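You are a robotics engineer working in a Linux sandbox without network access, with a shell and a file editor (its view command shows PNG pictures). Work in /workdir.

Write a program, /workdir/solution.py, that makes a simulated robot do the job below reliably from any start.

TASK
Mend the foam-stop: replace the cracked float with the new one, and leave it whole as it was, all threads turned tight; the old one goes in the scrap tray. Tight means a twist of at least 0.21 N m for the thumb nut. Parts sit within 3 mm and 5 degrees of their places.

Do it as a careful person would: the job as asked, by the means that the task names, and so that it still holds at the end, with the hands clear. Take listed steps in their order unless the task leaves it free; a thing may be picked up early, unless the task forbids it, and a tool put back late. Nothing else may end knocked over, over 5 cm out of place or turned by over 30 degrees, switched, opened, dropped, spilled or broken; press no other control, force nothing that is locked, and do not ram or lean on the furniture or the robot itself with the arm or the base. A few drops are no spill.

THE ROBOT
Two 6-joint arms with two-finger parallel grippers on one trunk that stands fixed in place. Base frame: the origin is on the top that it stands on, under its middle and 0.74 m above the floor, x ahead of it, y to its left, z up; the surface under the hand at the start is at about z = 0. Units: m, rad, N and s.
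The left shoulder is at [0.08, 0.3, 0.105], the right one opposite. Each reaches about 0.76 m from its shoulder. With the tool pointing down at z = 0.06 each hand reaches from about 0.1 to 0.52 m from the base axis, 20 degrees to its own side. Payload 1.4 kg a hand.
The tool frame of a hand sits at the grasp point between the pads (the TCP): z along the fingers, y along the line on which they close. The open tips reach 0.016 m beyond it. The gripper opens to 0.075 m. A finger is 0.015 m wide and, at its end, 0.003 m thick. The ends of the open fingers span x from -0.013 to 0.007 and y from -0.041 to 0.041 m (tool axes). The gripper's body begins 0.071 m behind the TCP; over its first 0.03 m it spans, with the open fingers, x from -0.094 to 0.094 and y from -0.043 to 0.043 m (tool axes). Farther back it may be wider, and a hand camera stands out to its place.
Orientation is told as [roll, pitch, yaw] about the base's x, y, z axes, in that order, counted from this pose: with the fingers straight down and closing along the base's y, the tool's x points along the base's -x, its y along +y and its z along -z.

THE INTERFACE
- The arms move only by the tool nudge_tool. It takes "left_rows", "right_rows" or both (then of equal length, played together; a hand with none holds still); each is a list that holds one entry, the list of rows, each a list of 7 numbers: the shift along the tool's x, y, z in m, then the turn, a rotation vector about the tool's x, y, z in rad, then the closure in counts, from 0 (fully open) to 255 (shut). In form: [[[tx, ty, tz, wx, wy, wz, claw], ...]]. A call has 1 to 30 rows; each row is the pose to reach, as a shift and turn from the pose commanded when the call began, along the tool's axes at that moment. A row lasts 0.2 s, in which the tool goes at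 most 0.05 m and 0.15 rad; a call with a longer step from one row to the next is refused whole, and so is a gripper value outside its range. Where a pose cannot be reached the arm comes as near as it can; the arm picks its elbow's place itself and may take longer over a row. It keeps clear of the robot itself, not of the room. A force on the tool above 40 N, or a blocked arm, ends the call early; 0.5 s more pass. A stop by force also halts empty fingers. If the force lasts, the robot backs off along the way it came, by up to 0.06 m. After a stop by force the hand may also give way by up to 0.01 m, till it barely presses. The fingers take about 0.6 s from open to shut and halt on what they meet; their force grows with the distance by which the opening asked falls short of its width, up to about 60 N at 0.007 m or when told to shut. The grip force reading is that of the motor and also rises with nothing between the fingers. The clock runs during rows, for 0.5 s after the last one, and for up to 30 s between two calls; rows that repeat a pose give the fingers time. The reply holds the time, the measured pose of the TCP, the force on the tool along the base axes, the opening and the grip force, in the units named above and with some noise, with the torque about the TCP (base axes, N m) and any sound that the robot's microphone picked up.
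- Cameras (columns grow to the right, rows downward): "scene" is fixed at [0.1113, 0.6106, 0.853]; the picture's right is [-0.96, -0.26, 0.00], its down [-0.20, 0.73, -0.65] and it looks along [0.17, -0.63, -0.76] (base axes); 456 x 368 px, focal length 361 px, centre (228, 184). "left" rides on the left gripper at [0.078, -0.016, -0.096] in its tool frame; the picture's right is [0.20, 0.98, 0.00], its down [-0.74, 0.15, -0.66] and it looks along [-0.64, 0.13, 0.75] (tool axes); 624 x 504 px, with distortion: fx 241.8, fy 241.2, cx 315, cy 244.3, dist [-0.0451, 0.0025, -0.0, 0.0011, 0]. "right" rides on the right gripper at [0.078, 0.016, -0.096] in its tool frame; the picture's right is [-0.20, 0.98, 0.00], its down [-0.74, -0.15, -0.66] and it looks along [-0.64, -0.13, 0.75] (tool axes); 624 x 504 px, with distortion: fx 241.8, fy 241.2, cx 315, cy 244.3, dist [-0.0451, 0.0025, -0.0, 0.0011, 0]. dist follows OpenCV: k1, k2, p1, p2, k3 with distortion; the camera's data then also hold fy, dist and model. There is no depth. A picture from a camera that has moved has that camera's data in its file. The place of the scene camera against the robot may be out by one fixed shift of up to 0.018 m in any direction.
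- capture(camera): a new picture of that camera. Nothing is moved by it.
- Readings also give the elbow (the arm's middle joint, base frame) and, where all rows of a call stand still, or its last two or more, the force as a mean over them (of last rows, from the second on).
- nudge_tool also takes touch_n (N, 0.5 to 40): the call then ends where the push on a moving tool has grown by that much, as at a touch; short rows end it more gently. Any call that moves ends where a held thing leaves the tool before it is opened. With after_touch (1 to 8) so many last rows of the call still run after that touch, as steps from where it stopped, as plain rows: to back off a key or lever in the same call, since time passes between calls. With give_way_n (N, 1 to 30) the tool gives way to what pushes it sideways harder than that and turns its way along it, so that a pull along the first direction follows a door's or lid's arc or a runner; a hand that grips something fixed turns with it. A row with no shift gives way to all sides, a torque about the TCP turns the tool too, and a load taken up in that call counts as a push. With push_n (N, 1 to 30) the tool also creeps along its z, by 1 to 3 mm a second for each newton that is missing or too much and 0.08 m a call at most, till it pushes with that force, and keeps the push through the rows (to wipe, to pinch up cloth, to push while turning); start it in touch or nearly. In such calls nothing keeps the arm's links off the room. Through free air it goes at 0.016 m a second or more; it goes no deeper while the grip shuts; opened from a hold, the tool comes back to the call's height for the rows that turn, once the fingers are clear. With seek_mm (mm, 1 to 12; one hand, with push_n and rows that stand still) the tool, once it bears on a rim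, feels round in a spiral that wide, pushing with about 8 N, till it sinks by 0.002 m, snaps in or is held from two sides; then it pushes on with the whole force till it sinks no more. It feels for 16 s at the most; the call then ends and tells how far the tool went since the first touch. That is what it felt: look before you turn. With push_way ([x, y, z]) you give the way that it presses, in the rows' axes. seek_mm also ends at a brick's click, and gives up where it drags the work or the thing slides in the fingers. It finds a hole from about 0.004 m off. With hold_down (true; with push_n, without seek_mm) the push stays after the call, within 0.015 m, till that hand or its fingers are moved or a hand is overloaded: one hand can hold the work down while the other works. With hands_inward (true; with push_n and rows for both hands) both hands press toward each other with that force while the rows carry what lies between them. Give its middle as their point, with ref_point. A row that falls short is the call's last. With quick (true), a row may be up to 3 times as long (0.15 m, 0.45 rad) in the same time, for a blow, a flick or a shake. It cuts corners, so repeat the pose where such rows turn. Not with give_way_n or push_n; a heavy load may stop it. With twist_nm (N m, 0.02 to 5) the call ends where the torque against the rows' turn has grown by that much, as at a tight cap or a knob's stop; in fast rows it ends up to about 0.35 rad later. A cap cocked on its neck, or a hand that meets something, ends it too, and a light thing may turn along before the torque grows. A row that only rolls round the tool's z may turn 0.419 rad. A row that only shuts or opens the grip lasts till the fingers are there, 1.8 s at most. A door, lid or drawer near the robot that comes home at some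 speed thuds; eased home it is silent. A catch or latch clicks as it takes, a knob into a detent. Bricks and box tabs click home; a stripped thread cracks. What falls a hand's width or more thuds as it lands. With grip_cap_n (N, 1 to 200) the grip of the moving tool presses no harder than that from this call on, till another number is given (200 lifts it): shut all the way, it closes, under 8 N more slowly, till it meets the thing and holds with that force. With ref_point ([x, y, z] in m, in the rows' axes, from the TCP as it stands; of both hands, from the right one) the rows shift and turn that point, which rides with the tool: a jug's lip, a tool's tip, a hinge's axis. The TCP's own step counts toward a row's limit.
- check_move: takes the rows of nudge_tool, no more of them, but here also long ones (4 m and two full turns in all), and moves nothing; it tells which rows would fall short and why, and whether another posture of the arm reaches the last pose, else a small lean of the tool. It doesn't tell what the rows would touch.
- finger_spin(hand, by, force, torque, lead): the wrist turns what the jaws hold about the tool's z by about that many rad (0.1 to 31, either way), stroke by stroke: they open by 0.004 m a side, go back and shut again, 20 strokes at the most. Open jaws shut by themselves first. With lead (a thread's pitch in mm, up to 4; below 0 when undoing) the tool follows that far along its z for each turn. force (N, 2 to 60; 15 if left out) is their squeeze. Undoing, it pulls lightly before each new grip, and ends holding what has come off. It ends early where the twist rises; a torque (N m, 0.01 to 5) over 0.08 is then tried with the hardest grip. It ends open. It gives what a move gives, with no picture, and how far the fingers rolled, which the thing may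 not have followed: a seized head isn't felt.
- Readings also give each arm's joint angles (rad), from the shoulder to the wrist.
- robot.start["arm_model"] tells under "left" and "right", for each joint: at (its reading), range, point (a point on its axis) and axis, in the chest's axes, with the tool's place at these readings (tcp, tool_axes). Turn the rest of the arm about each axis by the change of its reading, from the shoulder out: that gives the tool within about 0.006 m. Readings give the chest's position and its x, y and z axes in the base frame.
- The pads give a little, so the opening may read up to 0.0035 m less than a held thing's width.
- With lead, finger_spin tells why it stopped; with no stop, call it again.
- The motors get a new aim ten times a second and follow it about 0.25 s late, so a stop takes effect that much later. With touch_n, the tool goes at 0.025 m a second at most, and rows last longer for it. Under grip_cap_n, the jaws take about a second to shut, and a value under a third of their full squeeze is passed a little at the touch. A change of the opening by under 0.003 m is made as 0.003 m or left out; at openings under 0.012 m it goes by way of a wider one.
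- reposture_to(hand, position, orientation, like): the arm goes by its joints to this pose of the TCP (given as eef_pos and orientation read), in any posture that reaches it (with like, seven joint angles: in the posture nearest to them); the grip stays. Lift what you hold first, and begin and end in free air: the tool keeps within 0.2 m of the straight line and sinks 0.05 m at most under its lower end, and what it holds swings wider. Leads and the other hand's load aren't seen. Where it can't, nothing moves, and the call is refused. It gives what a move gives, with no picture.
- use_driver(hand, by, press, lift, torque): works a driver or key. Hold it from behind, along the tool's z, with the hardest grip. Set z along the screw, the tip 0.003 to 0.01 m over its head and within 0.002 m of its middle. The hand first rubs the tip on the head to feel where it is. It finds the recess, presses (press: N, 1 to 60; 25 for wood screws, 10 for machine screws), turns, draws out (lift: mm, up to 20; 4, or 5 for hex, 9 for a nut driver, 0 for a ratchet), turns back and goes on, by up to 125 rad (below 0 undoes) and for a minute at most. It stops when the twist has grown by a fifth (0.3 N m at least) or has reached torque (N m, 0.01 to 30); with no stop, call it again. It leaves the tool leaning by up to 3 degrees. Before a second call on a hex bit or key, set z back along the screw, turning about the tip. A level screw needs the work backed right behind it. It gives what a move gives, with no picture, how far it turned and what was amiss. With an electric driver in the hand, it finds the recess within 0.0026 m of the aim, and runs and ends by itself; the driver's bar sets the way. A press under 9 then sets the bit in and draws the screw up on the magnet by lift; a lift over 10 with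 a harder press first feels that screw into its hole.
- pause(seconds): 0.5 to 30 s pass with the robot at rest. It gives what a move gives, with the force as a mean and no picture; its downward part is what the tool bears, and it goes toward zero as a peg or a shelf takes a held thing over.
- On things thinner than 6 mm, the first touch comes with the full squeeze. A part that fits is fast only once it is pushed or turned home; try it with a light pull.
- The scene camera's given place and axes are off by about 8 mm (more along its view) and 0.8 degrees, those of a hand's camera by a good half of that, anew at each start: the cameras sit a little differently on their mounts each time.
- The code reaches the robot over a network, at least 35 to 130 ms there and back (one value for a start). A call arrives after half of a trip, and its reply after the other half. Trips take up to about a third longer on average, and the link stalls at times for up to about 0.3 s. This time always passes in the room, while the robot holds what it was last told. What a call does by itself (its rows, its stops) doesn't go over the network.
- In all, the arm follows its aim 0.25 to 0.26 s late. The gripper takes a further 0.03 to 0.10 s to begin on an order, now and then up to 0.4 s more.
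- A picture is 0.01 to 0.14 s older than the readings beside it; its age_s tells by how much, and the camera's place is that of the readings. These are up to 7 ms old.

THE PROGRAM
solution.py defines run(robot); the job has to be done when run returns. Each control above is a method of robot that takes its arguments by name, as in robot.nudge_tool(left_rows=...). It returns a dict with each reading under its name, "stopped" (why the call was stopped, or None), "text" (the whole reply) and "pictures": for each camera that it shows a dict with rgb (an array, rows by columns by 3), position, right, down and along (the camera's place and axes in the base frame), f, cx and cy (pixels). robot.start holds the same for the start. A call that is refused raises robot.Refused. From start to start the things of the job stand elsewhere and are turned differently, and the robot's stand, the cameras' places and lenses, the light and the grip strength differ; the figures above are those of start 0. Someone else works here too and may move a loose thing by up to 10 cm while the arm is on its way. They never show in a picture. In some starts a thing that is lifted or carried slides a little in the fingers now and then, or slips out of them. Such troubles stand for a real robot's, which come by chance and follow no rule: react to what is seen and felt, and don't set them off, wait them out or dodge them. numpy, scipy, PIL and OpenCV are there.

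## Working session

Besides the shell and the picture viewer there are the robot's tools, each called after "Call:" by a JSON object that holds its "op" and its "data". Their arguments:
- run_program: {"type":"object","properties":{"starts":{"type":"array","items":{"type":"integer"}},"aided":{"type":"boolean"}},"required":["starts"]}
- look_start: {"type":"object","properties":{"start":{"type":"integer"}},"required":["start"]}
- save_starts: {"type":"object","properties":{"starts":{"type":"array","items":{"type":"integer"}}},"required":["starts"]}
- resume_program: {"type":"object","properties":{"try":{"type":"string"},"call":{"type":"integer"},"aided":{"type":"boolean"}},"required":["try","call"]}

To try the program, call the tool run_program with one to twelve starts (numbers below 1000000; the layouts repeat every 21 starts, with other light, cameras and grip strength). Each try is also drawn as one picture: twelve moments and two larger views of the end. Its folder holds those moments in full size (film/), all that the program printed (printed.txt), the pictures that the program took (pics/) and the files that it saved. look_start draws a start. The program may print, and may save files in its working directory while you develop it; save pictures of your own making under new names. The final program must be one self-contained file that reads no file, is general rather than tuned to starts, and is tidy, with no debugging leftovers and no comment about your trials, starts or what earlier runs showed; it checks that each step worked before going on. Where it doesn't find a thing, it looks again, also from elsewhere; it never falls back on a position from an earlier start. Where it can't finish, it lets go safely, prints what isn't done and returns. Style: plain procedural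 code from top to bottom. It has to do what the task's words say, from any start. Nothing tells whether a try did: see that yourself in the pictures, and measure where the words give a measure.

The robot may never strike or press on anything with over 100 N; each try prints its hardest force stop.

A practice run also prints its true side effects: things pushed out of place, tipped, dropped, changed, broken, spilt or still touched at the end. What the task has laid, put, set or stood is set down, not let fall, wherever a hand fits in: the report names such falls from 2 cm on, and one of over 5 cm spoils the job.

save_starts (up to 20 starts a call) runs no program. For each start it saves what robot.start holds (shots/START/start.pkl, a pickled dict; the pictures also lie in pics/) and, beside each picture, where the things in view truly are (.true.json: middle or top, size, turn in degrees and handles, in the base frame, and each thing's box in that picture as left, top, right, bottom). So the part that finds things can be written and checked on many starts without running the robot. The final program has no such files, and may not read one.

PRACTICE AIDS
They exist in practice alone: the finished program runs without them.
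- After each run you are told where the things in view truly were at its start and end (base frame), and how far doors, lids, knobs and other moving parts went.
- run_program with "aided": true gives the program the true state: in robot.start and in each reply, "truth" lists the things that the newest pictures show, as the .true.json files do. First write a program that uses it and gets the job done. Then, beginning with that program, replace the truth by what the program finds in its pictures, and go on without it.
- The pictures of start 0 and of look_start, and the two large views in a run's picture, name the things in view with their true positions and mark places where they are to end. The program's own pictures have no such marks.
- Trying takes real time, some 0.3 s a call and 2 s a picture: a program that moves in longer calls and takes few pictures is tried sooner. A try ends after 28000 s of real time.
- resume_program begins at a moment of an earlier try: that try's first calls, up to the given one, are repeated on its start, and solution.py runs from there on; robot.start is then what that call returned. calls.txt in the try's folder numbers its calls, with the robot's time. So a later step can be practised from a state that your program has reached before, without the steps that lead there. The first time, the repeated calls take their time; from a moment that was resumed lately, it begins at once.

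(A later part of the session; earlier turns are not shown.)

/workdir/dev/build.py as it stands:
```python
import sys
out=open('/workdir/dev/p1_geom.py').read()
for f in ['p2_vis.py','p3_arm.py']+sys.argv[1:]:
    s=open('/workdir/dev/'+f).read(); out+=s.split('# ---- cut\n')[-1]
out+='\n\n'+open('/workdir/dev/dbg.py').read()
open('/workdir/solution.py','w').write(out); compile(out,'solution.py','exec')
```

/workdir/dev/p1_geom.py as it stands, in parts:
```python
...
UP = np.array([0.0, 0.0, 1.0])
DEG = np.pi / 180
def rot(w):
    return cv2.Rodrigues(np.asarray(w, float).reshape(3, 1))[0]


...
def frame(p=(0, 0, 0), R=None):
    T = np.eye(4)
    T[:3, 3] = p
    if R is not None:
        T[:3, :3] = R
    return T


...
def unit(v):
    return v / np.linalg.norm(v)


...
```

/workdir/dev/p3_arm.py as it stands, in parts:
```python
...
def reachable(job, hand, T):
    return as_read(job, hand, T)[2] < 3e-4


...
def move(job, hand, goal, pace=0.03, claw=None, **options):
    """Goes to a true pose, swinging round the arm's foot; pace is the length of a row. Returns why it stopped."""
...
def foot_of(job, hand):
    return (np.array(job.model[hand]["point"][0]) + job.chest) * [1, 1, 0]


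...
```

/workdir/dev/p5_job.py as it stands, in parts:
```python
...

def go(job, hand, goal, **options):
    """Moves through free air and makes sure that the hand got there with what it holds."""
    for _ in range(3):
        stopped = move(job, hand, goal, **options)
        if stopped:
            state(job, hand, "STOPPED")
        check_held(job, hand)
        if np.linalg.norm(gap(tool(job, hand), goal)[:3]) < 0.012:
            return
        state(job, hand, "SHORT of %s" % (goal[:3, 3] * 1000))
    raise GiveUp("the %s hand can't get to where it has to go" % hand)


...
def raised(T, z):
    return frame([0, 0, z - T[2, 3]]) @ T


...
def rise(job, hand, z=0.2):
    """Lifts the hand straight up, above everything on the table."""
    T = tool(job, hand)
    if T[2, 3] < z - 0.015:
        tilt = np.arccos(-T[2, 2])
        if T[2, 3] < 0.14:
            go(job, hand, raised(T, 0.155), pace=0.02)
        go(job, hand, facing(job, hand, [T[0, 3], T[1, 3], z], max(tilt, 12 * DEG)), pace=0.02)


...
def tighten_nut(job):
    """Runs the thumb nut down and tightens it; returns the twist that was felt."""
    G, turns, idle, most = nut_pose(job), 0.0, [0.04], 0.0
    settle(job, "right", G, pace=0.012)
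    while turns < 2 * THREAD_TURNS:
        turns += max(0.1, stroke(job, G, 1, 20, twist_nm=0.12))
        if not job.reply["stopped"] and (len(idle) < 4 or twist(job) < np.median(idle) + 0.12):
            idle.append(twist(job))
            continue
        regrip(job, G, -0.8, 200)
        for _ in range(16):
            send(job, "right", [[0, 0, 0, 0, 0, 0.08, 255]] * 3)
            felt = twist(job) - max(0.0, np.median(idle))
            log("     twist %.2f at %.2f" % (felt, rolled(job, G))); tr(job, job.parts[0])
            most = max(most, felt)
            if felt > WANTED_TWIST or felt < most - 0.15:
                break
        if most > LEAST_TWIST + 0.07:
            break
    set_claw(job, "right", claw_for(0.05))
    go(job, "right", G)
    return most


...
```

```bash
cd /workdir; ls runs; cat runs/011_start1/printed.txt; cut -c1-170 runs/011_start1/log.txt
```

```text
002_start0
003_start0
003_start1
003_start10
004_start0
005_start0
006_start0
007_start0
008_start0
009_start0
010_start0
011_start1
011_start3
not done: GiveUp("the right hand can't get to where it has to go")
t=1 SHORT of [ 396.27 -296.21  155.  ] right [ 395.35 -296.31  140.18] tilt 2.4 y_z 0.3 open 0.075 grip 0.0 F [-0.8, 0.8, -1.1] M [-0.01, 0.0, -0.01] None
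t=2 SHORT of [ 396.27 -296.21  155.  ] right [ 395.16 -296.41  140.99] tilt 2.5 y_z 0.3 open 0.075 grip 0.1 F [0.4, -0.9, 0.0] M [-0.01, 0.01, 0.0] None
t=3 SHORT of [ 396.27 -296.21  155.  ] right [ 395.26 -296.41  140.98] tilt 2.5 y_z 0.3 open 0.075 grip 0.1 F [-0.1, 0.9, -0.3] M [0.01, -0.01, 0.04] None
     TEXT ['right hand out of reach, approached as far as the arm can: row 1 (row 1: joint 4 at its end (1 is at the shoulder); short by 0.013 m and 0.0 rad)']
     TRUE new float [0.24, -0.324, 0.02] yaw 42.0 tilt 0
     TRUE clear chamber [0.295, -0.102, 0.087] yaw -90.0 tilt 0
     TRUE chamber cover [0.295, -0.102, 0.136] yaw -90.0 tilt 0
     TRUE thumb nut [0.295, -0.102, 0.158] yaw -90.0 tilt 0
     TRUE cracked float [0.295, -0.102, 0.07] yaw -90.0 tilt 0
     TRUE new float [0.24, -0.324, 0.02] yaw 42.0 tilt 0
     TRUE clear chamber [0.295, -0.102, 0.087] yaw -90.0 tilt 0
     TRUE chamber cover [0.295, -0.102, 0.136] yaw -90.0 tilt 0
     TRUE thumb nut [0.295, -0.102, 0.158] yaw -90.0 tilt 0
     TRUE cracked float [0.295, -0.102, 0.07] yaw -90.0 tilt 0
KEPT failed t 6.7
```

```bash
cd /workdir/dev; python3 - <<'EOF'
s=open('p5_job.py').read()
s=s.replace('''def go(job, hand, goal, **options):
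    """Moves through free air and makes sure that the hand got there with what it holds."""
''','''def leaned(job, hand, T):
    """The pose, leaned away from the arm's foot as far as the wrist needs to reach it."""
    across = np.cross(T[:3, 3] - foot_of(job, hand), UP)
    for lean in np.arange(0, 40, 2) * DEG:
        L = frame(T[:3, 3], rot(unit(across) * lean) @ T[:3, :3])
        if reachable(job, hand, frame(0.001 * UP) @ L):
            return L
    return T


def go(job, hand, goal, **options):
    """Moves through free air and makes sure that the hand got there with what it holds."""
    goal = leaned(job, hand, goal)
''')
s=s.replace('''        if T[2, 3] < 0.14:
            go(job, hand, raised(T, 0.155), pace=0.02)
''','''        if T[2, 3] < 0.1:
            go(job, hand, raised(T, 0.14), pace=0.02)
''')
s=s.replace('''    go(job, "right", G)
    return most''','''    move(job, "right", G)
    return most''')
open('p5_job.py','w').write(s)
EOF
python3 build.py p4_parts.py p5_job.py
```

```text
(no output)
```

Call:
{"op": "run_program", "data": {"starts": [1,3], "aided": true}}

```text
start 1: the program ran to its end; ended at 340 s after 221 calls; force stops 0; side effects: fob float is still touched; picture: runs/012_start1/film.png
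truly, at the start (base frame, m): new float middle [0.24, -0.324, 0.02], turned 42.0 degrees; clear chamber middle [0.295, -0.102, 0.087], turned -90.0 degrees; chamber cover middle [0.295, -0.102, 0.136], turned -90.0 degrees; thumb nut middle [0.295, -0.102, 0.158], turned -90.0 degrees; cracked float middle [0.295, -0.102, 0.07], turned -90.0 degrees; scrap tray top [0.379, 0.266, 0.004], turned -105.0 degrees; scrap tray middle [0.379, 0.266, 0.015], turned -105.0 degrees; leaflet middle [0.533, -0.103, 0.133], turned -88.0 degrees; cup of pale blue paint middle [0.155, 0.178, 0.045], turned -78.0 degrees
truly, at the end (base frame, m): new float middle [0.295, -0.103, 0.072], turned 114.0 degrees; cracked float middle [0.386, 0.265, 0.024], turned -36.0 degrees; scrap tray top [0.379, 0.266, 0.004], turned -105.0 degrees; scrap tray middle [0.379, 0.266, 0.015], turned -105.0 degrees; leaflet middle [0.533, -0.103, 0.133], turned -88.0 degrees; cup of pale blue paint middle [0.155, 0.178, 0.045], turned -78.0 degrees
not done: GiveUp("the new float doesn't go onto the foam-stop")

start 3: the program ran to its end; ended at 442 s after 303 calls; force stops 0; side effects: none; picture: runs/012_start3/film.png
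truly, at the start (base frame, m): new float middle [0.208, -0.21, 0.02], turned 101.0 degrees; clear chamber middle [0.295, -0.152, 0.087], turned -90.0 degrees; chamber cover middle [0.295, -0.152, 0.136], turned -90.0 degrees; thumb nut middle [0.295, -0.152, 0.158], turned -90.0 degrees; cracked float middle [0.295, -0.152, 0.07], turned -90.0 degrees; scrap tray top [0.437, 0.336, 0.004], turned -76.0 degrees; scrap tray middle [0.437, 0.336, 0.015], turned -76.0 degrees; leaflet middle [0.546, -0.156, 0.133], turned -78.0 degrees; cup of pale blue paint middle [0.155, 0.128, 0.045], turned -78.0 degrees
truly, at the end (base frame, m): new float middle [0.294, -0.152, 0.07], turned 122.0 degrees; clear chamber middle [0.295, -0.152, 0.087], turned -88.0 degrees; chamber cover middle [0.295, -0.152, 0.136], turned -76.0 degrees; thumb nut middle [0.295, -0.152, 0.158], turned 73.0 degrees; cracked float middle [0.443, 0.34, 0.024], turned -21.0 degrees; scrap tray top [0.437, 0.336, 0.004], turned -76.0 degrees; scrap tray middle [0.437, 0.336, 0.015], turned -76.0 degrees; leaflet middle [0.546, -0.156, 0.133], turned -78.0 degrees; cup of pale blue paint middle [0.155, 0.128, 0.045], turned -78.0 degrees
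done
```

```bash
cd /workdir; cat runs/012_start1/printed.txt; cut -c1-150 runs/012_start1/log.txt
```

```text
not done: GiveUp("the new float doesn't go onto the foam-stop")
  fit 1 tool [(0.79, 48)]
  fit 2 guess unit []
  fit 3 tool [(0.85, 44)]
  fit 4 guess unit [(0.9, 162)]
  fit 5 unit [(0.88, 160)]
  fit 6 tool [(0.86, 44)]
  fit 7 unit [(0.9, 235)]
  fit 8 tool [(0.88, 44)]
  fit 9 unit [(0.85, 220)]
  fit 10 tool [(0.81, 39)]
  fit 11 unit [(0.83, 194)]
  fit 12 tool [(0.74, 37)]
  fit 13 unit [(0.9, 238)]
  fit 14 tool [(0.88, 45)]
  fit 15 unit [(0.89, 253)]
  fit 16 tool [(0.77, 37)]
  fit 17 unit [(0.88, 253)]
right unit [ 294.02 -109.49    0.  ] dq [ 0.05  0.    0.55  1.39  3.46 -1.93] cam [ 1.02 -0.52 -3.91] [-0.2   0.3   0.14]
  fit 18 new float [(0.9, 84)]
  found new float [ 231.97 -330.14    0.61]
     TRUE new float [0.24, -0.324, 0.02] yaw 42.0 tilt 0
KEPT found t 20.8
t=31 stroke 1.89..-1.89 right [ 293.99 -109.39  171.57] tilt 0.6 y_z 0.6 open 0.0306 grip 54.0 F [-1.5, 0.4, -0.9] M [0.1, -0.21, -0.06] None
t=39 stroke 1.89..-1.90 right [ 293.39 -108.34  170.19] tilt 0.2 y_z 0.2 open 0.0307 grip 26.3 F [0.1, 2.0, 0.8] M [-0.22, 0.11, -0.07] None
t=47 stroke 1.90..-1.90 right [ 294.47 -109.2   170.05] tilt 0.4 y_z 0.4 open 0.0306 grip 21.7 F [1.3, 1.3, 2.2] M [-0.17, 0.15, -0.05] None
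t=55 stroke 1.89..-1.89 right [ 294.58 -109.73  169.95] tilt 0.7 y_z 0.3 open 0.0307 grip 26.5 F [-1.3, -0.1, -0.2] M [0.03, 0.07, -0.03] None
t=62 stroke 1.90..-1.89 right [ 294.93 -109.97  170.5 ] tilt 0.7 y_z 0.5 open 0.031 grip 26.4 F [-0.1, 0.6, 0.1] M [0.06, 0.0, -0.04] None
t=70 stroke 1.89..-1.90 right [ 294.18 -109.54  170.69] tilt 0.5 y_z 0.0 open 0.031 grip 26.6 F [1.3, 2.1, 1.2] M [-0.22, 0.2, -0.03] None
t=78 stroke 1.90..-1.90 right [ 294.26 -109.55  170.01] tilt 0.4 y_z 0.3 open 0.0306 grip 26.4 F [-0.5, -0.8, 2.9] M [0.1, 0.11, -0.05] None
t=85 stroke 1.89..-1.90 right [ 294.41 -109.65  168.71] tilt 0.7 y_z 0.6 open 0.0304 grip 26.2 F [0.6, 1.4, 0.5] M [-0.17, 0.17, -0.03] None
t=93 stroke 1.89..-1.89 right [ 295.04 -109.64  170.21] tilt 0.2 y_z 0.2 open 0.0309 grip 26.2 F [0.6, 0.6, 0.8] M [-0.2, 0.18, 0.0] None
t=101 stroke 1.89..-1.89 right [ 294.87 -110.08  170.2 ] tilt 0.7 y_z 0.1 open 0.031 grip 26.0 F [0.5, 1.2, 2.1] M [-0.22, 0.19, -0.04] None
t=109 stroke 1.89..-1.89 right [ 294.69 -108.7   172.4 ] tilt 0.1 y_z -0.1 open 0.031 grip 26.5 F [-0.5, 0.9, 0.8] M [-0.04, 0.03, 0.0] None
t=115 shut on thumb nut right [ 293.54 -109.22  174.11] tilt 8.9 y_z 0.2 open 0.0307 grip 27.0 F [0.0, 0.3, 0.4] M [0.01, 0.02, 0.01] None
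t=116 feel 194.1 right [ 293.18 -110.34  193.78] tilt 9.2 y_z 0.2 open 0.0307 grip 26.1 F [-0.6, -1.1, -2.2] M [0.02, -0.02, 0.0] None
     TRUE thumb nut [0.294, -0.103, 0.184] yaw 123.0 tilt 0
  fit 19 held thumb nut [(0.83, 48)]
     in hand shift [-0.63  0.34 -0.46 -0.06 -0.29  0.  ]
     bare [ 257.09 -427.89    0.  ] 282 0.0 [-0.35  0.13]
t=124 feel 16.6 right [ 257.93 -428.46   19.22] tilt 8.5 y_z 0.2 open 0.0307 grip 26.2 F [-0.6, -0.4, 4.8] M [-0.01, 0.05, -0.03] None
  fit 20 thumb nut [(0.86, 65)]
     TRUE thumb nut [0.272, -0.421, 0.01] yaw 51.0 tilt 0
  fit 21 unit [(0.89, 274)]
t=139 shut on cover right [ 292.84 -110.53  146.95] tilt 15.3 y_z 0.3 open 0.0546 grip 20.8 F [-1.7, 0.0, -0.5] M [0.01, -0.03, 0.02] None
t=142 feel 195.9 right [ 292.77 -111.98  195.52] tilt 15.3 y_z 0.3 open 0.0544 grip 26.3 F [0.7, 0.2, -0.5] M [0.02, 0.0, -0.04] None
     TRUE chamber cover [0.294, -0.103, 0.185] yaw -90.0 tilt 0
  fit 22 held cover [(0.95, 98)]
     in hand shift [-0.31 -0.41  0.82  0.2   0.03 -0.  ]
     bare [ 177.5  -503.42    0.  ] 258 0.0 [-0.37  0.13]
t=151 feel 17.3 right [ 176.27 -501.07   24.42] tilt 15.2 y_z 0.1 open 0.0544 grip 26.3 F [1.1, 0.4, 0.2] M [0.0, 0.03, 0.02] stopped in row 4 (right 
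t=152 feel 17.3 right [ 177.09 -501.75   24.06] tilt 15.4 y_z -0.3 open 0.0544 grip 26.4 F [0.4, 0.4, 0.1] M [0.0, 0.02, 0.02] stopped in row 2 (right
  fit 23 cover [(0.95, 118)]
     TRUE chamber cover [0.195, -0.497, 0.012] yaw 170.0 tilt 0
  fit 24 unit [(0.81, 124)]
t=167 shut on chamber right [ 292.62 -110.65  122.36] tilt 25.1 y_z -0.2 open 0.0523 grip 26.0 F [-1.3, -1.3, 0.6] M [0.01, 0.01, -0.02] None
t=174 feel 254.4 right [ 290.94 -111.34  252.38] tilt 24.7 y_z -0.1 open 0.0523 grip 26.0 F [-0.8, -0.5, -1.6] M [0.02, 0.0, 0.02] None
     TRUE clear chamber [0.292, -0.103, 0.217] yaw -90.0 tilt 1
  fit 25 held chamber [(1.0, 60)]
     in hand shift [ 0.51  0.85 -0.58 -0.06 -0.33 -0.  ]
     bare [  72.3  -534.58    0.  ] 213 0.0 [-0.36  0.13]
t=183 feel 77.4 right [  71.92 -533.86   86.19] tilt 25.0 y_z -0.0 open 0.0522 grip 26.5 F [0.7, 0.1, 0.8] M [-0.01, -0.01, -0.01] stopped in row 4 (r
t=185 feel 77.4 right [  71.74 -533.73   86.18] tilt 25.0 y_z -0.1 open 0.0522 grip 26.1 F [-0.4, -0.3, 0.5] M [0.02, 0.02, 0.01] stopped in row 2 (ri
  fit 26 chamber [(0.76, 50)]
     TRUE clear chamber [0.093, -0.531, 0.045] yaw 143.0 tilt 0
  fit 27 tool [(0.86, 60)]
  fit 28 unit [(0.74, 115)]
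  fit 29 tool [(0.78, 38)]
  fit 30 unit [(0.77, 155)]
  fit 31 tool [(0.87, 41)]
  fit 32 unit [(0.77, 154)]
left unit [ 292.78 -106.75    0.  ] dq [ 0.65  0.43 -0.01 -1.36  0.5  -2.16] cam [ 0.08 -3.86 -5.23] [-0.14 -0.06  0.17]
  fit 33 unit [(0.78, 216)]
t=209 shut on old float left [ 292.76 -103.81   82.82] tilt 45.2 y_z -0.1 open 0.0322 grip 26.3 F [0.4, -2.0, 0.1] M [-0.02, -0.01, 0.03] None
t=215 feel 206.8 left [ 292.23 -104.19  208.2 ] tilt 45.3 y_z -0.2 open 0.0322 grip 26.1 F [-0.2, 0.9, -0.3] M [0.01, 0.01, -0.01] None
     TRUE cracked float [0.294, -0.101, 0.196] yaw -90.0 tilt 0
  fit 34 tray [(0.78, 112)]
  fit 35 tray [(0.68, 153)]
  tray [ 0.38  0.26 -0.  ]
     TRUE scrap tray [0.379, 0.266, 0.015] yaw -105.0 tilt 0
t=225 feel 33.2 left [384.97 264.24  35.91] tilt 45.7 y_z -0.3 open 0.0322 grip 26.2 F [0.5, -1.2, 2.2] M [0.02, 0.05, 0.01] None
  fit 36 old float [(0.91, 43)]
  in tray [0.39 0.26 0.  ]
     TRUE cracked float [0.386, 0.265, 0.024] yaw -36.0 tilt 0
KEPT apart t 231.0
  turn -20.0 clear 0.052104146256613845
  fit 37 new float [(0.92, 101)]
new float seen at [ 228.79 -329.28    1.35]
     TRUE new float [0.24, -0.324, 0.02] yaw 42.0 tilt 0
t=240 feel 36.7 right [ 228.28 -327.     37.44] tilt 30.5 y_z 0.0 open 0.0642 grip 0.0 F [0.6, 0.1, 0.8] M [0.02, 0.05, 0.03] None
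t=243 shut on new float right [ 227.03 -328.74   36.34] tilt 30.0 y_z 0.0 open 0.0317 grip 20.7 F [-0.1, 0.2, 0.2] M [-0.02, 0.02, 0.02] None
  fit 38 unit [(0.89, 154)]
  fit 39 held new float [(0.73, 61)]
     in hand shift [-0.76  0.53  0.35 -0.   -1.1   0.  ]
     TRUE new float [0.295, -0.1, 0.192] yaw 115.0 tilt 1
     off [0.08 0.67 0.73] None
     off [-0.09 -0.   -0.99] None
     off [-0.1  -0.27  1.59] None
t=258 feel 82.2 right [ 289.45 -107.78   89.21] tilt 28.0 y_z 0.6 open 0.0317 grip 20.7 F [0.5, 0.3, -0.8] M [0.0, -0.01, -0.01] stopped in row 23 (ri
t=259 feel 82.2 right [ 289.26 -107.75   89.34] tilt 28.4 y_z 0.5 open 0.0317 grip 20.6 F [0.1, 0.0, -0.3] M [0.0, 0.05, -0.04] stopped in row 2 (righ
  fit 40 unit [(0.85, 156)]
  fit 41 held new float [(0.72, 60)]
     in hand shift [-0.08  0.02  0.33  0.03 -0.64 -0.  ]
     TRUE new float [0.297, -0.102, 0.189] yaw 114.0 tilt 1
     off [0.87 0.39 1.62] None
     off [-1.35 -0.89 -0.59] None
     off [-0.16 -0.45 -1.42] None
t=270 feel 82.0 right [ 289.6  -107.32   89.75] tilt 27.6 y_z 0.1 open 0.0317 grip 20.3 F [0.2, 0.1, 0.0] M [-0.02, -0.01, -0.01] stopped in row 23 (r
t=272 feel 82.0 right [ 289.81 -107.8    89.56] tilt 27.9 y_z 0.1 open 0.0317 grip 20.8 F [0.7, 0.0, 0.0] M [0.0, 0.0, 0.0] stopped in row 2 (right ha
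  fit 42 unit [(0.86, 162)]
  fit 43 held new float [(0.76, 63)]
     in hand shift [-0.21 -0.59  0.53  0.19 -0.38  0.  ]
     TRUE new float [0.296, -0.101, 0.188] yaw 115.0 tilt 2
     off [ 0.86 -0.01  2.73] None
     off [1.   0.44 0.4 ] None
     off [1.26 1.05 4.06] None
t=279 feel 81.5 right [ 294.81 -104.49  199.67] tilt 31.0 y_z -0.4 open 0.0315 grip 20.4 F [0.1, -0.6, 0.3] M [0.01, -0.02, -0.01] stopped in row 4 (r
t=280 feel 81.5 right [ 296.85 -101.57  197.99] tilt 32.2 y_z -0.2 open 0.0315 grip 26.4 F [-0.1, -0.3, 0.0] M [-0.04, 0.02, 0.0] stopped in row 4 (ri
t=282 feel 81.5 right [ 296.56 -101.4   198.08] tilt 34.1 y_z -0.3 open 0.0314 grip 26.5 F [-0.4, -0.3, 0.8] M [-0.04, 0.02, 0.0] stopped in row 4 (ri
  fit 44 unit [(0.83, 160)]
  fit 45 held new float [(0.73, 61)]
     in hand shift [-0.86  0.23 -0.17 -0.14  1.51 -0.  ]
     TRUE new float [0.295, -0.1, 0.188] yaw 115.0 tilt 5
     off [ 0.76  0.98 -0.36] None
     off [-0.64 -0.17  0.62] None
     off [ 0.7  -0.44  0.41] None
t=291 feel 81.6 right [ 289.54 -107.28   88.61] tilt 29.4 y_z 0.2 open 0.0314 grip 26.4 F [1.2, 0.9, -0.8] M [-0.02, 0.0, 0.02] stopped in row 23 (rig
t=292 feel 81.6 right [ 289.72 -107.44   88.48] tilt 29.4 y_z 0.3 open 0.0314 grip 26.5 F [1.2, -0.3, 0.1] M [-0.01, 0.01, -0.01] stopped in row 2 (ri
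  fit 46 unit [(0.89, 160)]
  fit 47 held new float [(0.76, 62)]
     in hand shift [ 0.46  0.39 -0.56 -0.15  0.27  0.  ]
     TRUE new float [0.296, -0.1, 0.188] yaw 114.0 tilt 2
     off [0.79 0.17 0.97] None
     off [ 0.48 -0.15 -0.23] None
     off [-0.12  0.32  2.35] None
t=303 feel 82.2 right [ 290.16 -107.11   89.13] tilt 29.0 y_z 0.4 open 0.0314 grip 26.5 F [-1.2, -0.5, 1.7] M [0.16, -0.08, 0.0] stopped in row 23 (ri
t=305 feel 82.2 right [ 289.63 -107.15   88.66] tilt 29.2 y_z 0.3 open 0.0314 grip 26.3 F [0.4, 0.0, -0.4] M [0.02, 0.0, 0.01] stopped in row 2 (right
  fit 48 unit [(0.89, 154)]
  fit 49 held new float [(0.75, 63)]
     in hand shift [-0.36 -0.32  0.41  0.06 -0.22 -0.  ]
     TRUE new float [0.298, -0.1, 0.189] yaw 115.0 tilt 2
     off [0.87 0.62 2.37] None
     off [0.38 0.45 0.15] None
     off [-0.15 -0.17  2.86] None
t=312 feel 81.9 right [ 293.69 -108.54  193.2 ] tilt 28.9 y_z 0.2 open 0.0314 grip 26.3 F [0.5, 0.2, -1.1] M [0.03, 0.02, -0.03] stopped in row 3 (rig
t=317 feel 81.9 right [ 290.13 -107.63   88.96] tilt 29.0 y_z 0.6 open 0.0314 grip 26.6 F [0.5, 0.6, -0.4] M [0.02, 0.0, 0.02] stopped in row 23 (righ
t=318 feel 81.9 right [ 290.41 -108.13   88.97] tilt 29.1 y_z 0.6 open 0.0314 grip 26.3 F [0.2, -0.6, 0.0] M [0.0, 0.01, 0.01] stopped in row 2 (right
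  fit 50 unit [(0.88, 159)]
  fit 51 held new float [(0.75, 63)]
     in hand shift [ 0.13  0.1  -0.06 -0.03 -0.1   0.  ]
     TRUE new float [0.296, -0.1, 0.188] yaw 115.0 tilt 2
     off [-0.13 -0.68  0.94] None
     off [0.56 1.06 0.99] None
     off [1.8  0.89 4.05] None
t=326 feel 81.9 right [ 297.32 -103.32  198.63] tilt 32.1 y_z 0.1 open 0.0314 grip 26.3 F [-1.2, 0.0, -1.0] M [0.03, -0.02, 0.0] stopped in row 4 (rig
  fit 52 unit [(0.87, 160)]
  fit 53 held new float [(0.76, 63)]
     in hand shift [-0.01  0.28 -0.23 -0.06 -0.    0.  ]
     TRUE new float [0.296, -0.1, 0.187] yaw 115.0 tilt 2
     off [ 0.56  0.86 -0.63] None
     off [-0.51  0.1   0.76] None
     off [ 0.46 -0.47  0.11] None
t=335 feel 82.1 right [ 290.39 -108.13   88.51] tilt 29.4 y_z 0.5 open 0.0314 grip 26.2 F [-0.1, 0.0, 0.2] M [0.0, 0.04, 0.0] stopped in row 23 (right
t=336 feel 82.1 right [ 290.66 -108.43   88.36] tilt 29.4 y_z 0.6 open 0.0314 grip 26.1 F [-0.2, 1.0, -0.9] M [-0.02, 0.01, -0.01] stopped in row 2 (r
     TEXT ["stopped in row 2 (right hand): the force on the tool changed by as much as was asked; the commanded pose now lies on the row's line, as fa
     TRUE new float [0.295, -0.103, 0.072] yaw 114.0 tilt 2
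     TRUE clear chamber [0.093, -0.531, 0.045] yaw 143.0 tilt 0
     TRUE chamber cover [0.195, -0.497, 0.012] yaw 170.0 tilt 0
     TRUE thumb nut [0.272, -0.421, 0.01] yaw 51.0 tilt 0
     TRUE cracked float [0.386, 0.265, 0.024] yaw -36.0 tilt 0
     TRUE new float [0.295, -0.103, 0.072] yaw 114.0 tilt 2
     TRUE cracked float [0.386, 0.265, 0.024] yaw -36.0 tilt 0
KEPT failed t 339.9
```

```bash
cd /workdir/dev; ls -la; cat build.py; cat dbg.py; wc -l p*.py
```

```text
total 204
drwxr-xr-x 2 agent agent  4096 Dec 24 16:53 .
drwxr-xr-x 7 agent agent  4096 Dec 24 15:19 ..
-rw-r--r-- 1 agent agent   300 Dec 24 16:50 build.py
-rw-r--r-- 1 agent agent   558 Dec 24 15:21 crop.py
-rw-r--r-- 1 agent agent  1989 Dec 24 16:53 dbg.py
-rw-r--r-- 1 agent agent  2230 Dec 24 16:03 e1.py
-rw-r--r-- 1 agent agent  3517 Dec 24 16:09 e2.py
-rw-r--r-- 1 agent agent  2554 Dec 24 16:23 e3.py
-rw-r--r-- 1 agent agent  4195 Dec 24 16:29 e4.py
-rw-r--r-- 1 agent agent  1102 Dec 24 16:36 e5.py
-rw-r--r-- 1 agent agent  2670 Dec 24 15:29 fitm.py
-rw-r--r-- 1 agent agent   686 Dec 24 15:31 g1.py
-rw-r--r-- 1 agent agent  1984 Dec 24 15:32 g2.py
-rw-r--r-- 1 agent agent  2377 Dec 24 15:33 g3.py
-rw-r--r-- 1 agent agent  3176 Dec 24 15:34 g4.py
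-rw-r--r-- 1 agent agent  3786 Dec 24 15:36 g5.py
-rw-r--r-- 1 agent agent   838 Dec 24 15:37 g6.py
-rw-r--r-- 1 agent agent  5385 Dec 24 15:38 g7.py
-rw-r--r-- 1 agent agent   383 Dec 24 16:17 h1.py
-rw-r--r-- 1 agent agent  2544 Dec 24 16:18 h2.py
-rw-r--r-- 1 agent agent  1381 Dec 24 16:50 h3.py
-rw-r--r-- 1 agent agent  1970 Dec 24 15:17 kin.py
-rw-r--r-- 1 agent agent   572 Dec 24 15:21 mont.py
-rw-r--r-- 1 agent agent 25407 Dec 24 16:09 off.pkl
-rw-r--r-- 1 agent agent  3331 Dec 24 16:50 p1_geom.py
-rw-r--r-- 1 agent agent  9046 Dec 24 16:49 p2_vis.py
-rw-r--r-- 1 agent agent 10938 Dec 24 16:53 p3_arm.py
-rw-r--r-- 1 agent agent  9011 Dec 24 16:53 p4_parts.py
-rw-r--r-- 1 agent agent 20335 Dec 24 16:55 p5_job.py
-rw-r--r-- 1 agent agent  4891 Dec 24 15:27 sfm.py
-rw-r--r-- 1 agent agent   551 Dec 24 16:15 vm.py
import sys
out=open('/workdir/dev/p1_geom.py').read()
for f in ['p2_vis.py','p3_arm.py']+sys.argv[1:]:
    s=open('/workdir/dev/'+f).read(); out+=s.split('# ---- cut\n')[-1]
out+='\n\n'+open('/workdir/dev/dbg.py').read()
open('/workdir/solution.py','w').write(out); compile(out,'solution.py','exec')
import pickle
np.set_printoptions(precision=2, suppress=True, linewidth=200)
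DBG = {"n": 0}


def log(*a):
    with open("log.txt", "a") as f:
        print(*a, file=f)


def dbg(view, fits, name):
    DBG["n"] += 1
    fits = fits if isinstance(fits, list) else [fits]
    im = cv2.resize(view["pic"]["rgb"], None, fx=2, fy=2, interpolation=cv2.INTER_CUBIC)
    for r in fits:
        if "dbg" in r:
            for u, g in zip(*r["dbg"][:2]):
                cv2.circle(im, tuple(int(round(v)) for v in u * 2 + 0.5), 1, (0, 255, 0) if g else (255, 0, 255), -1)
    cv2.imwrite("d%03d_%s.jpg" % (DBG["n"], name.replace(" ", "_")), im[..., ::-1])
    log("  fit", DBG["n"], name, [(round(float(r["share"]), 2), r["count"]) for r in fits if r])


def truth(job, *names):
    for t in job.reply.get("truth", []):
        if t["name"] in names and "centre" in t:
            log("     TRUE", t["name"], t["centre"], "yaw", t["yaw"], "tilt", t["tilt"])


def state(job, hand, note=""):
    T = tool(job, hand)
    r = job.reply
    log("t=%.0f" % r["t"], note, hand, T[:3, 3] * 1000, "tilt %.1f" % (np.arccos(-T[2, 2]) / DEG), "y_z %.1f" % (T[2, 1] / DEG), "open", r[hand + "_opening"],
        "grip", r[hand + "_grasp_force"], "F", r[hand + "_force"], "M", r[hand + "_moment"], r["stopped"])


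def extra(job):
    std = ("t:", "left_", "right_", "chest", "left joints", "right joints")
    log("     TEXT", [l for l in job.reply["text"].split("\n") if not l.startswith(std)])


def keep(job, name):
    pickle.dump({k: v for k, v in vars(job).items() if k not in ("robot", "reply", "views")}, open(name + ".pkl", "wb"))
    log("KEPT", name, "t", job.reply["t"])


def restore(robot, path):
    job = SimpleNamespace(**pickle.load(open(path, "rb")))
    job.robot, job.views = robot, []
    job.reply = robot.pause(seconds=0.5)
    return job


def tr(job, part):
    truth(job, {"cover": "chamber cover", "chamber": "clear chamber", "old float": "cracked float"}.get(part.name, part.name))
  108 p1_geom.py
  198 p2_vis.py
  273 p3_arm.py
  180 p4_parts.py
  492 p5_job.py
 1251 total
```

```bash
cd /workdir/dev; cat p1_geom.py p2_vis.py
```

```text
from itertools import permutations
from types import SimpleNamespace

import cv2
import numpy as np

JOINTS = [0, 1, 3, 4, 5, 6]
DOWN = np.diag([-1.0, 1.0, -1.0])
UP = np.array([0.0, 0.0, 1.0])
DEG = np.pi / 180


def rot(w):
    return cv2.Rodrigues(np.asarray(w, float).reshape(3, 1))[0]


def rotvec(R):
    v = np.array([R[2, 1] - R[1, 2], R[0, 2] - R[2, 0], R[1, 0] - R[0, 1]]) / 2
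    s, c = np.linalg.norm(v), (np.trace(R) - 1) / 2
    if s < 1e-6:
        return v if c > 0 else cv2.Rodrigues(np.ascontiguousarray(R))[0].ravel()
    return v / s * np.arctan2(s, c)


def frame(p=(0, 0, 0), R=None):
    T = np.eye(4)
    T[:3, 3] = p
    if R is not None:
        T[:3, :3] = R
    return T


def inv(T):
    return frame(-T[:3, :3].T @ T[:3, 3], T[:3, :3].T)


def step(d):
    return frame(d[:3], rot(d[3:]))


def gap(A, B):
    """Shift and turn from pose A to pose B, along A's axes."""
    D = inv(A) @ B
    return np.r_[D[:3, 3], rotvec(D[:3, :3])]


def place(T, X):
    return np.asarray(X) @ T[:3, :3].T + T[:3, 3]


def unit(v):
    return v / np.linalg.norm(v)


def aim(p, heading, tilt, roll=0.0):
    """Tool pose at p with the fingers leaning from straight down by tilt toward heading."""
    return frame(p, rot([0, 0, heading]) @ rot([0, -tilt, 0]) @ DOWN @ rot([0, 0, roll]))


def chain(model, chest, q):
    """Tool pose, joint points and joint axes for six joint angles."""
    T, points, axes = frame(chest), [], []
    for j, angle in zip(JOINTS, q):
        a, p = unit(np.array(model["axis"][j])), np.array(model["point"][j])
        points.append(place(T, p))
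        axes.append(T[:3, :3] @ a)
        R = rot(a * (angle - model["at"][j]))
        T = T @ frame(p - R @ p, R)
    u, _, vt = np.linalg.svd(np.array(model["tool_axes"]).T)
    return T @ frame(model["tcp"], u @ vt), np.array(points), np.array(axes)


def read_pose(reply, hand):
    roll, pitch, yaw = reply[hand + "_orientation"]
    return frame(reply[hand + "_eef_pos"], rot([0, 0, yaw]) @ rot([0, pitch, 0]) @ rot([roll, 0, 0]) @ DOWN)


def camera_pose(pic):
    u, _, vt = np.linalg.svd(np.array([pic["right"], pic["down"], pic["along"]]).T)
    return frame(pic["position"], u @ vt)


def to_pixels(pic, P):
    """Pixels of points given in the camera's frame."""
    z = np.maximum(P[..., 2], 1e-3)
    x, y = P[..., 0] / z, P[..., 1] / z
    k1, k2, p1, p2, k3 = pic.get("dist", np.zeros(5))
    r2 = np.minimum(x * x + y * y, 4.0)
    k = 1 + r2 * (k1 + r2 * (k2 + r2 * k3))
    u = x * k + 2 * p1 * x * y + p2 * (r2 + 2 * x * x)
    v = y * k + p1 * (r2 + 2 * y * y) + 2 * p2 * x * y
    return np.stack([pic["f"] * u + pic["cx"], pic.get("fy", pic["f"]) * v + pic["cy"]], -1)


def to_rays(pic, uv):
    K = np.array([[pic["f"], 0, pic["cx"]], [0, pic.get("fy", pic["f"]), pic["cy"]], [0, 0, 1.0]])
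    xy = cv2.undistortPoints(np.array(uv, float).reshape(-1, 1, 2), K, np.array(pic.get("dist", np.zeros(5)), float))
    return np.c_[xy[:, 0], np.ones(len(xy))]


def lathe(*profile, n=48):
    """Corner points of a solid of revolution; the profile is (radius, height) in mm."""
    a = np.arange(n) * 2 * np.pi / n
    return np.concatenate([np.c_[r * np.cos(a), r * np.sin(a), np.full(n, z)] for r, z in profile]) / 1000


def box(x, y, z):
    return np.array([[a, b, c] for a in x for b in y for c in z]) / 1000
from p1_geom import *
# ---- cut


def make_view(pic):
    """A picture with its colour maps; each map is high on one kind of surface."""
    rgb = pic["rgb"].astype(np.float32)
    soft = cv2.GaussianBlur(rgb, (0, 0), 0.8)
    r, g, b = soft[..., 0], soft[..., 1], soft[..., 2]
    cool = (b - r) / (b + r + 12)
    red = (r - g) / (r + g + 12)
    light = np.log(soft.max(2) + 12)
    maps = {
        "blue": np.clip((cool - 0.02) / 0.3, 0, 1),
        "steel": np.clip((cool + 0.5) / 0.4, 0, 1) * np.clip((0.3 - cool) / 0.1, 0, 1),
        "red": np.clip((red - 0.22) / 0.16, 0, 1),
        "dull": np.clip((0.5 - red) / 0.2, 0, 1),
        "dark": np.clip((5.0 - light) / 1.0, 0, 1),
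        "bore": -1.5 * light,
        "white": 2.5 * np.log(cv2.GaussianBlur(rgb[..., 2], (0, 0), 1.0) + 20),
    }
    return {"pic": pic, "rgb": cv2.GaussianBlur(rgb, (0, 0), 0.6), "maps": maps, "hue": np.dstack([cool, red])}


def sample(image, uv):
    uv = uv.astype(np.float32)
    return cv2.remap(image, uv[..., 0], uv[..., 1], cv2.INTER_LINEAR, borderMode=cv2.BORDER_REPLICATE)


def outline(pic, T, X, spacing=2.5):
    """Points of a convex solid along its outline in the picture, their pixels and outward normals."""
    P = place(T, X)
    if P[:, 2].min() < 0.01:
        return np.zeros((0, 3)), np.zeros((0, 2)), np.zeros((0, 2))
    xy = P[:, :2] / P[:, 2:] * pic["f"]
    a = cv2.convexHull(xy.astype(np.float32), returnPoints=False).ravel()
    b = np.roll(a, -1)
    length = np.linalg.norm(xy[b] - xy[a], axis=1) + 1e-9
    ends = np.cumsum(length)
    s = np.arange(0.5, ends[-1], max(spacing, ends[-1] / 400))
    k = np.searchsorted(ends, s)
    share = 1 - (ends[k] - s) / length[k]
    za, zb = P[a[k], 2], P[b[k], 2]
    share = share * za / (share * za + (1 - share) * zb)
    along = X[b[k]] - X[a[k]]
    points = X[a[k]] + along * share[:, None]
    uv = to_pixels(pic, place(T, points))
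    t = to_pixels(pic, place(T, points + along * 0.01)) - uv
    normals = np.c_[t[:, 1], -t[:, 0]] / (np.linalg.norm(t, axis=1)[:, None] + 1e-12)
    return points, uv, normals


def near_half(pic, T, X):
    """Points on the near side of a ring, their pixels and normals."""
    eye = inv(T)[:2, 3] - X[:, :2]
    near = (X[:, :2] * eye).sum(1) > 0.25 * np.linalg.norm(X[:, :2], axis=1) * np.linalg.norm(eye, axis=1)
    uv = to_pixels(pic, place(T, X))
    t = np.roll(uv, -1, 0) - np.roll(uv, 1, 0)
    normals = np.c_[t[:, 1], -t[:, 0]] / (np.linalg.norm(t, axis=1)[:, None] + 1e-12)
    return X[near], uv[near], normals[near]


def paint(pic, T, X, mask, grow=0):
    """Marks the pixels that a convex solid covers."""
    P = place(T, X)
    P[:, 2] = np.maximum(P[:, 2], 0.011)
    uv = outline(pic, np.eye(4), P, 4)[1]
    if len(uv) > 2:
        poly = np.round(np.clip(uv, -3000, 3000) * 8).astype(np.int32)
        cv2.fillPoly(mask, [poly], 1, shift=3)
        if grow:
            cv2.polylines(mask, [poly], True, 1, 2 * grow + 1, shift=3)
    return mask


def visible_edges(view, T, shapes):
    """Outline points of the shapes; each shape is hidden by the later ones and by the view's cover."""
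    pic = view["pic"]
    h, w = pic["rgb"].shape[:2]
    hidden = view.get("hidden", np.zeros((h, w), np.uint8)).copy()
    found = []
    for X, colour in shapes[::-1]:
        if colour:
            points, uv, normals = (near_half if colour == "white" else outline)(pic, T, X)
            ok = (uv[:, 0] > 4) & (uv[:, 0] < w - 5) & (uv[:, 1] > 4) & (uv[:, 1] < h - 5)
            ok[ok] = hidden[np.round(uv[ok, 1]).astype(int), np.round(uv[ok, 0]).astype(int)] == 0
            if ok.any():
                found.append((colour, points[ok], uv[ok], normals[ok]))
        if colour not in ("white", "bore"):
            paint(pic, T, X, hidden, 2)
    return found


def contrast(view, colour, uv, n):
    """How much the picture looks like that edge, or like a white line, at these pixels."""
    m = view["maps"][colour]
    inner, outer = sample(m, uv - 3 * n), sample(m, uv + 3 * n)
    if colour == "white":
        return np.clip(sample(m, uv) - np.maximum(inner, outer), -0.1, 0.6)
    return np.clip(inner - outer, -1, 1)


def best_shift(view, T, shapes, reach):
    """The shift in pixels at which the outlines lie best on edges of their colours, and its score."""
    grid = np.arange(-reach, reach + 1, 2.0)
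    shifts = np.stack(np.meshgrid(grid, grid), -1).reshape(-1, 1, 2)
    score = np.zeros(len(shifts))
    for colour, _, uv, n in visible_edges(view, T, shapes):
        score += contrast(view, colour, shifts + uv, n).mean(1) * np.sqrt(len(uv))
    return shifts[np.argmax(score), 0], score.max()


def find_edges(view, colour, uv, normals, reach):
    """For each point, the distance along its normal to the edge of that colour, and how clear it is."""
    s = np.arange(-reach - 3, reach + 3.01, 0.5)
    line = uv[:, None] + s[None, :, None] * normals[:, None]
    rgb, m = sample(view["rgb"], line), sample(view["maps"][colour], line)
    if colour == "white":
        before, here, after = m[:, 5:-7], m[:, 6:-6], m[:, 7:-5]
        strength = np.clip(here - np.maximum(m[:, :-12], m[:, 12:]), 0, 1)
    else:
        slope = np.linalg.norm(rgb[:, 2:] - rgb[:, :-2], axis=2)
        before, here, after = slope[:, 4:-6], slope[:, 5:-5], slope[:, 6:-4]
        strength = np.clip(m[:, 2:-10] - m[:, 10:-2], 0, 1) * here / (here + (2 if colour == "bore" else 6))
    s = s[6:-6]
    score = ((here >= before) & (here > after)) * strength * np.exp(-0.7 * (s / reach) ** 2)
    i, k = np.arange(len(uv)), np.argmax(score, 1)
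    a, b, c = before[i, k], here[i, k], after[i, k]
    return s[k] + 0.25 * np.clip((a - c) / (a - 2 * b + c - 1e-6), -1, 1), np.clip(score[i, k] / 0.3 - 0.2, 0, 1)


def fit_pose(view, shapes, guess, spread, search=0, start=None):
    """Fits the outlines of shapes to the picture. Poses are in the camera's frame, and spread is the
    doubt about the guess along its own axes (six deviations or a covariance)."""
    pic = view["pic"]
    spread = np.asarray(spread, float)
    prior = np.diag(spread ** -2.0) if spread.ndim == 1 else np.linalg.inv(spread)
    T = guess.copy() if start is None else start.copy()
    shift = best_shift(view, T, shapes, search)[0] if search else None
    result = {"T": T, "info": np.zeros((6, 6)), "pull": np.zeros(6), "share": 0.0, "count": 0}
    for reach in ([0] if search else []) + [7, 5, 4, 3, 2.5, 2.5]:
        edges = visible_edges(view, T, shapes)
        if sum(len(e[1]) for e in edges) < 12:
            return result
        X, uv, n = (np.concatenate([e[k] for e in edges]) for k in (1, 2, 3))
        if reach:
            offset, clear = np.concatenate([find_edges(view, e[0], e[2], e[3], reach) for e in edges], 1)
        else:
            offset, clear = n @ shift, np.full(len(n), 0.2)
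        J = np.stack([((to_pixels(pic, place(T @ step(d), X)) - uv) * n).sum(1) for d in np.eye(6) * 1e-5], 1) / 1e-5
        d, home = np.zeros(6), gap(T, guess)
        for _ in range(5):
            miss = offset - J @ d
            w = clear / (1 + (miss / (0.15 * reach ** 1.5 if reach else 20)) ** 2) ** 1.5 / 1.0 ** 2
            info = J.T @ (J * w[:, None])
            d = np.linalg.solve(info + prior, J.T @ (w * offset) + prior @ home)
        T = T @ step(d)
    miss = offset - J @ d
    good = (np.abs(miss) < 1.0) & (clear > 0.2)
    result.update(T=T, info=info, pull=J.T @ (w * miss), share=good.mean(), count=int(good.sum()))
    result["dbg"] = (uv + n * offset[:, None], good, miss, X)
    return result


def blobs(view, colour, least):
    """Outlines and areas of the patches of one colour, the largest first."""
    mask = ((view["maps"][colour] > 0.55) & (view["hidden"] == 0)).astype(np.uint8)
    mask = cv2.morphologyEx(mask, cv2.MORPH_OPEN, np.ones((3, 3), np.uint8))
    hulls = [cv2.convexHull(c) for c in cv2.findContours(mask, cv2.RETR_EXTERNAL, cv2.CHAIN_APPROX_SIMPLE)[0]]
    found = [(h[:, 0].astype(float), cv2.contourArea(h)) for h in hulls]
    return sorted((b for b in found if b[1] >= least), key=lambda b: -b[1])


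def middle(hull):
    m = cv2.moments(hull.astype(np.float32))
    return np.array([m["m10"], m["m01"]]) / m["m00"]


def at_height(view, uv, z):
    """Where the rays through these pixels reach height z; rays that never do end far away."""
    eye, rays = view["camera"][:3, 3], to_rays(view["pic"], uv) @ view["camera"][:3, :3].T
    return eye + rays * ((eye[2] - z) / np.maximum(-rays[:, 2], 1e-3))[:, None]


def pixels_of(view, P):
    return to_pixels(view["pic"], place(inv(view["camera"]), P))


def seen_area(view, T, X):
    uv = outline(view["pic"], inv(view["camera"]) @ T, X, 4)[1]
    return cv2.contourArea(uv.astype(np.float32)) if len(uv) > 2 else 0.0


def in_sight(view, uv):
    h, w = view["hidden"].shape
    inside = (uv[..., 0] > 2) & (uv[..., 0] < w - 3) & (uv[..., 1] > 2) & (uv[..., 1] < h - 3)
    u, v = np.clip(uv[..., 0], 0, w - 1).astype(int), np.clip(uv[..., 1], 0, h - 1).astype(int)
    return inside & (view["hidden"][v, u] == 0)
```

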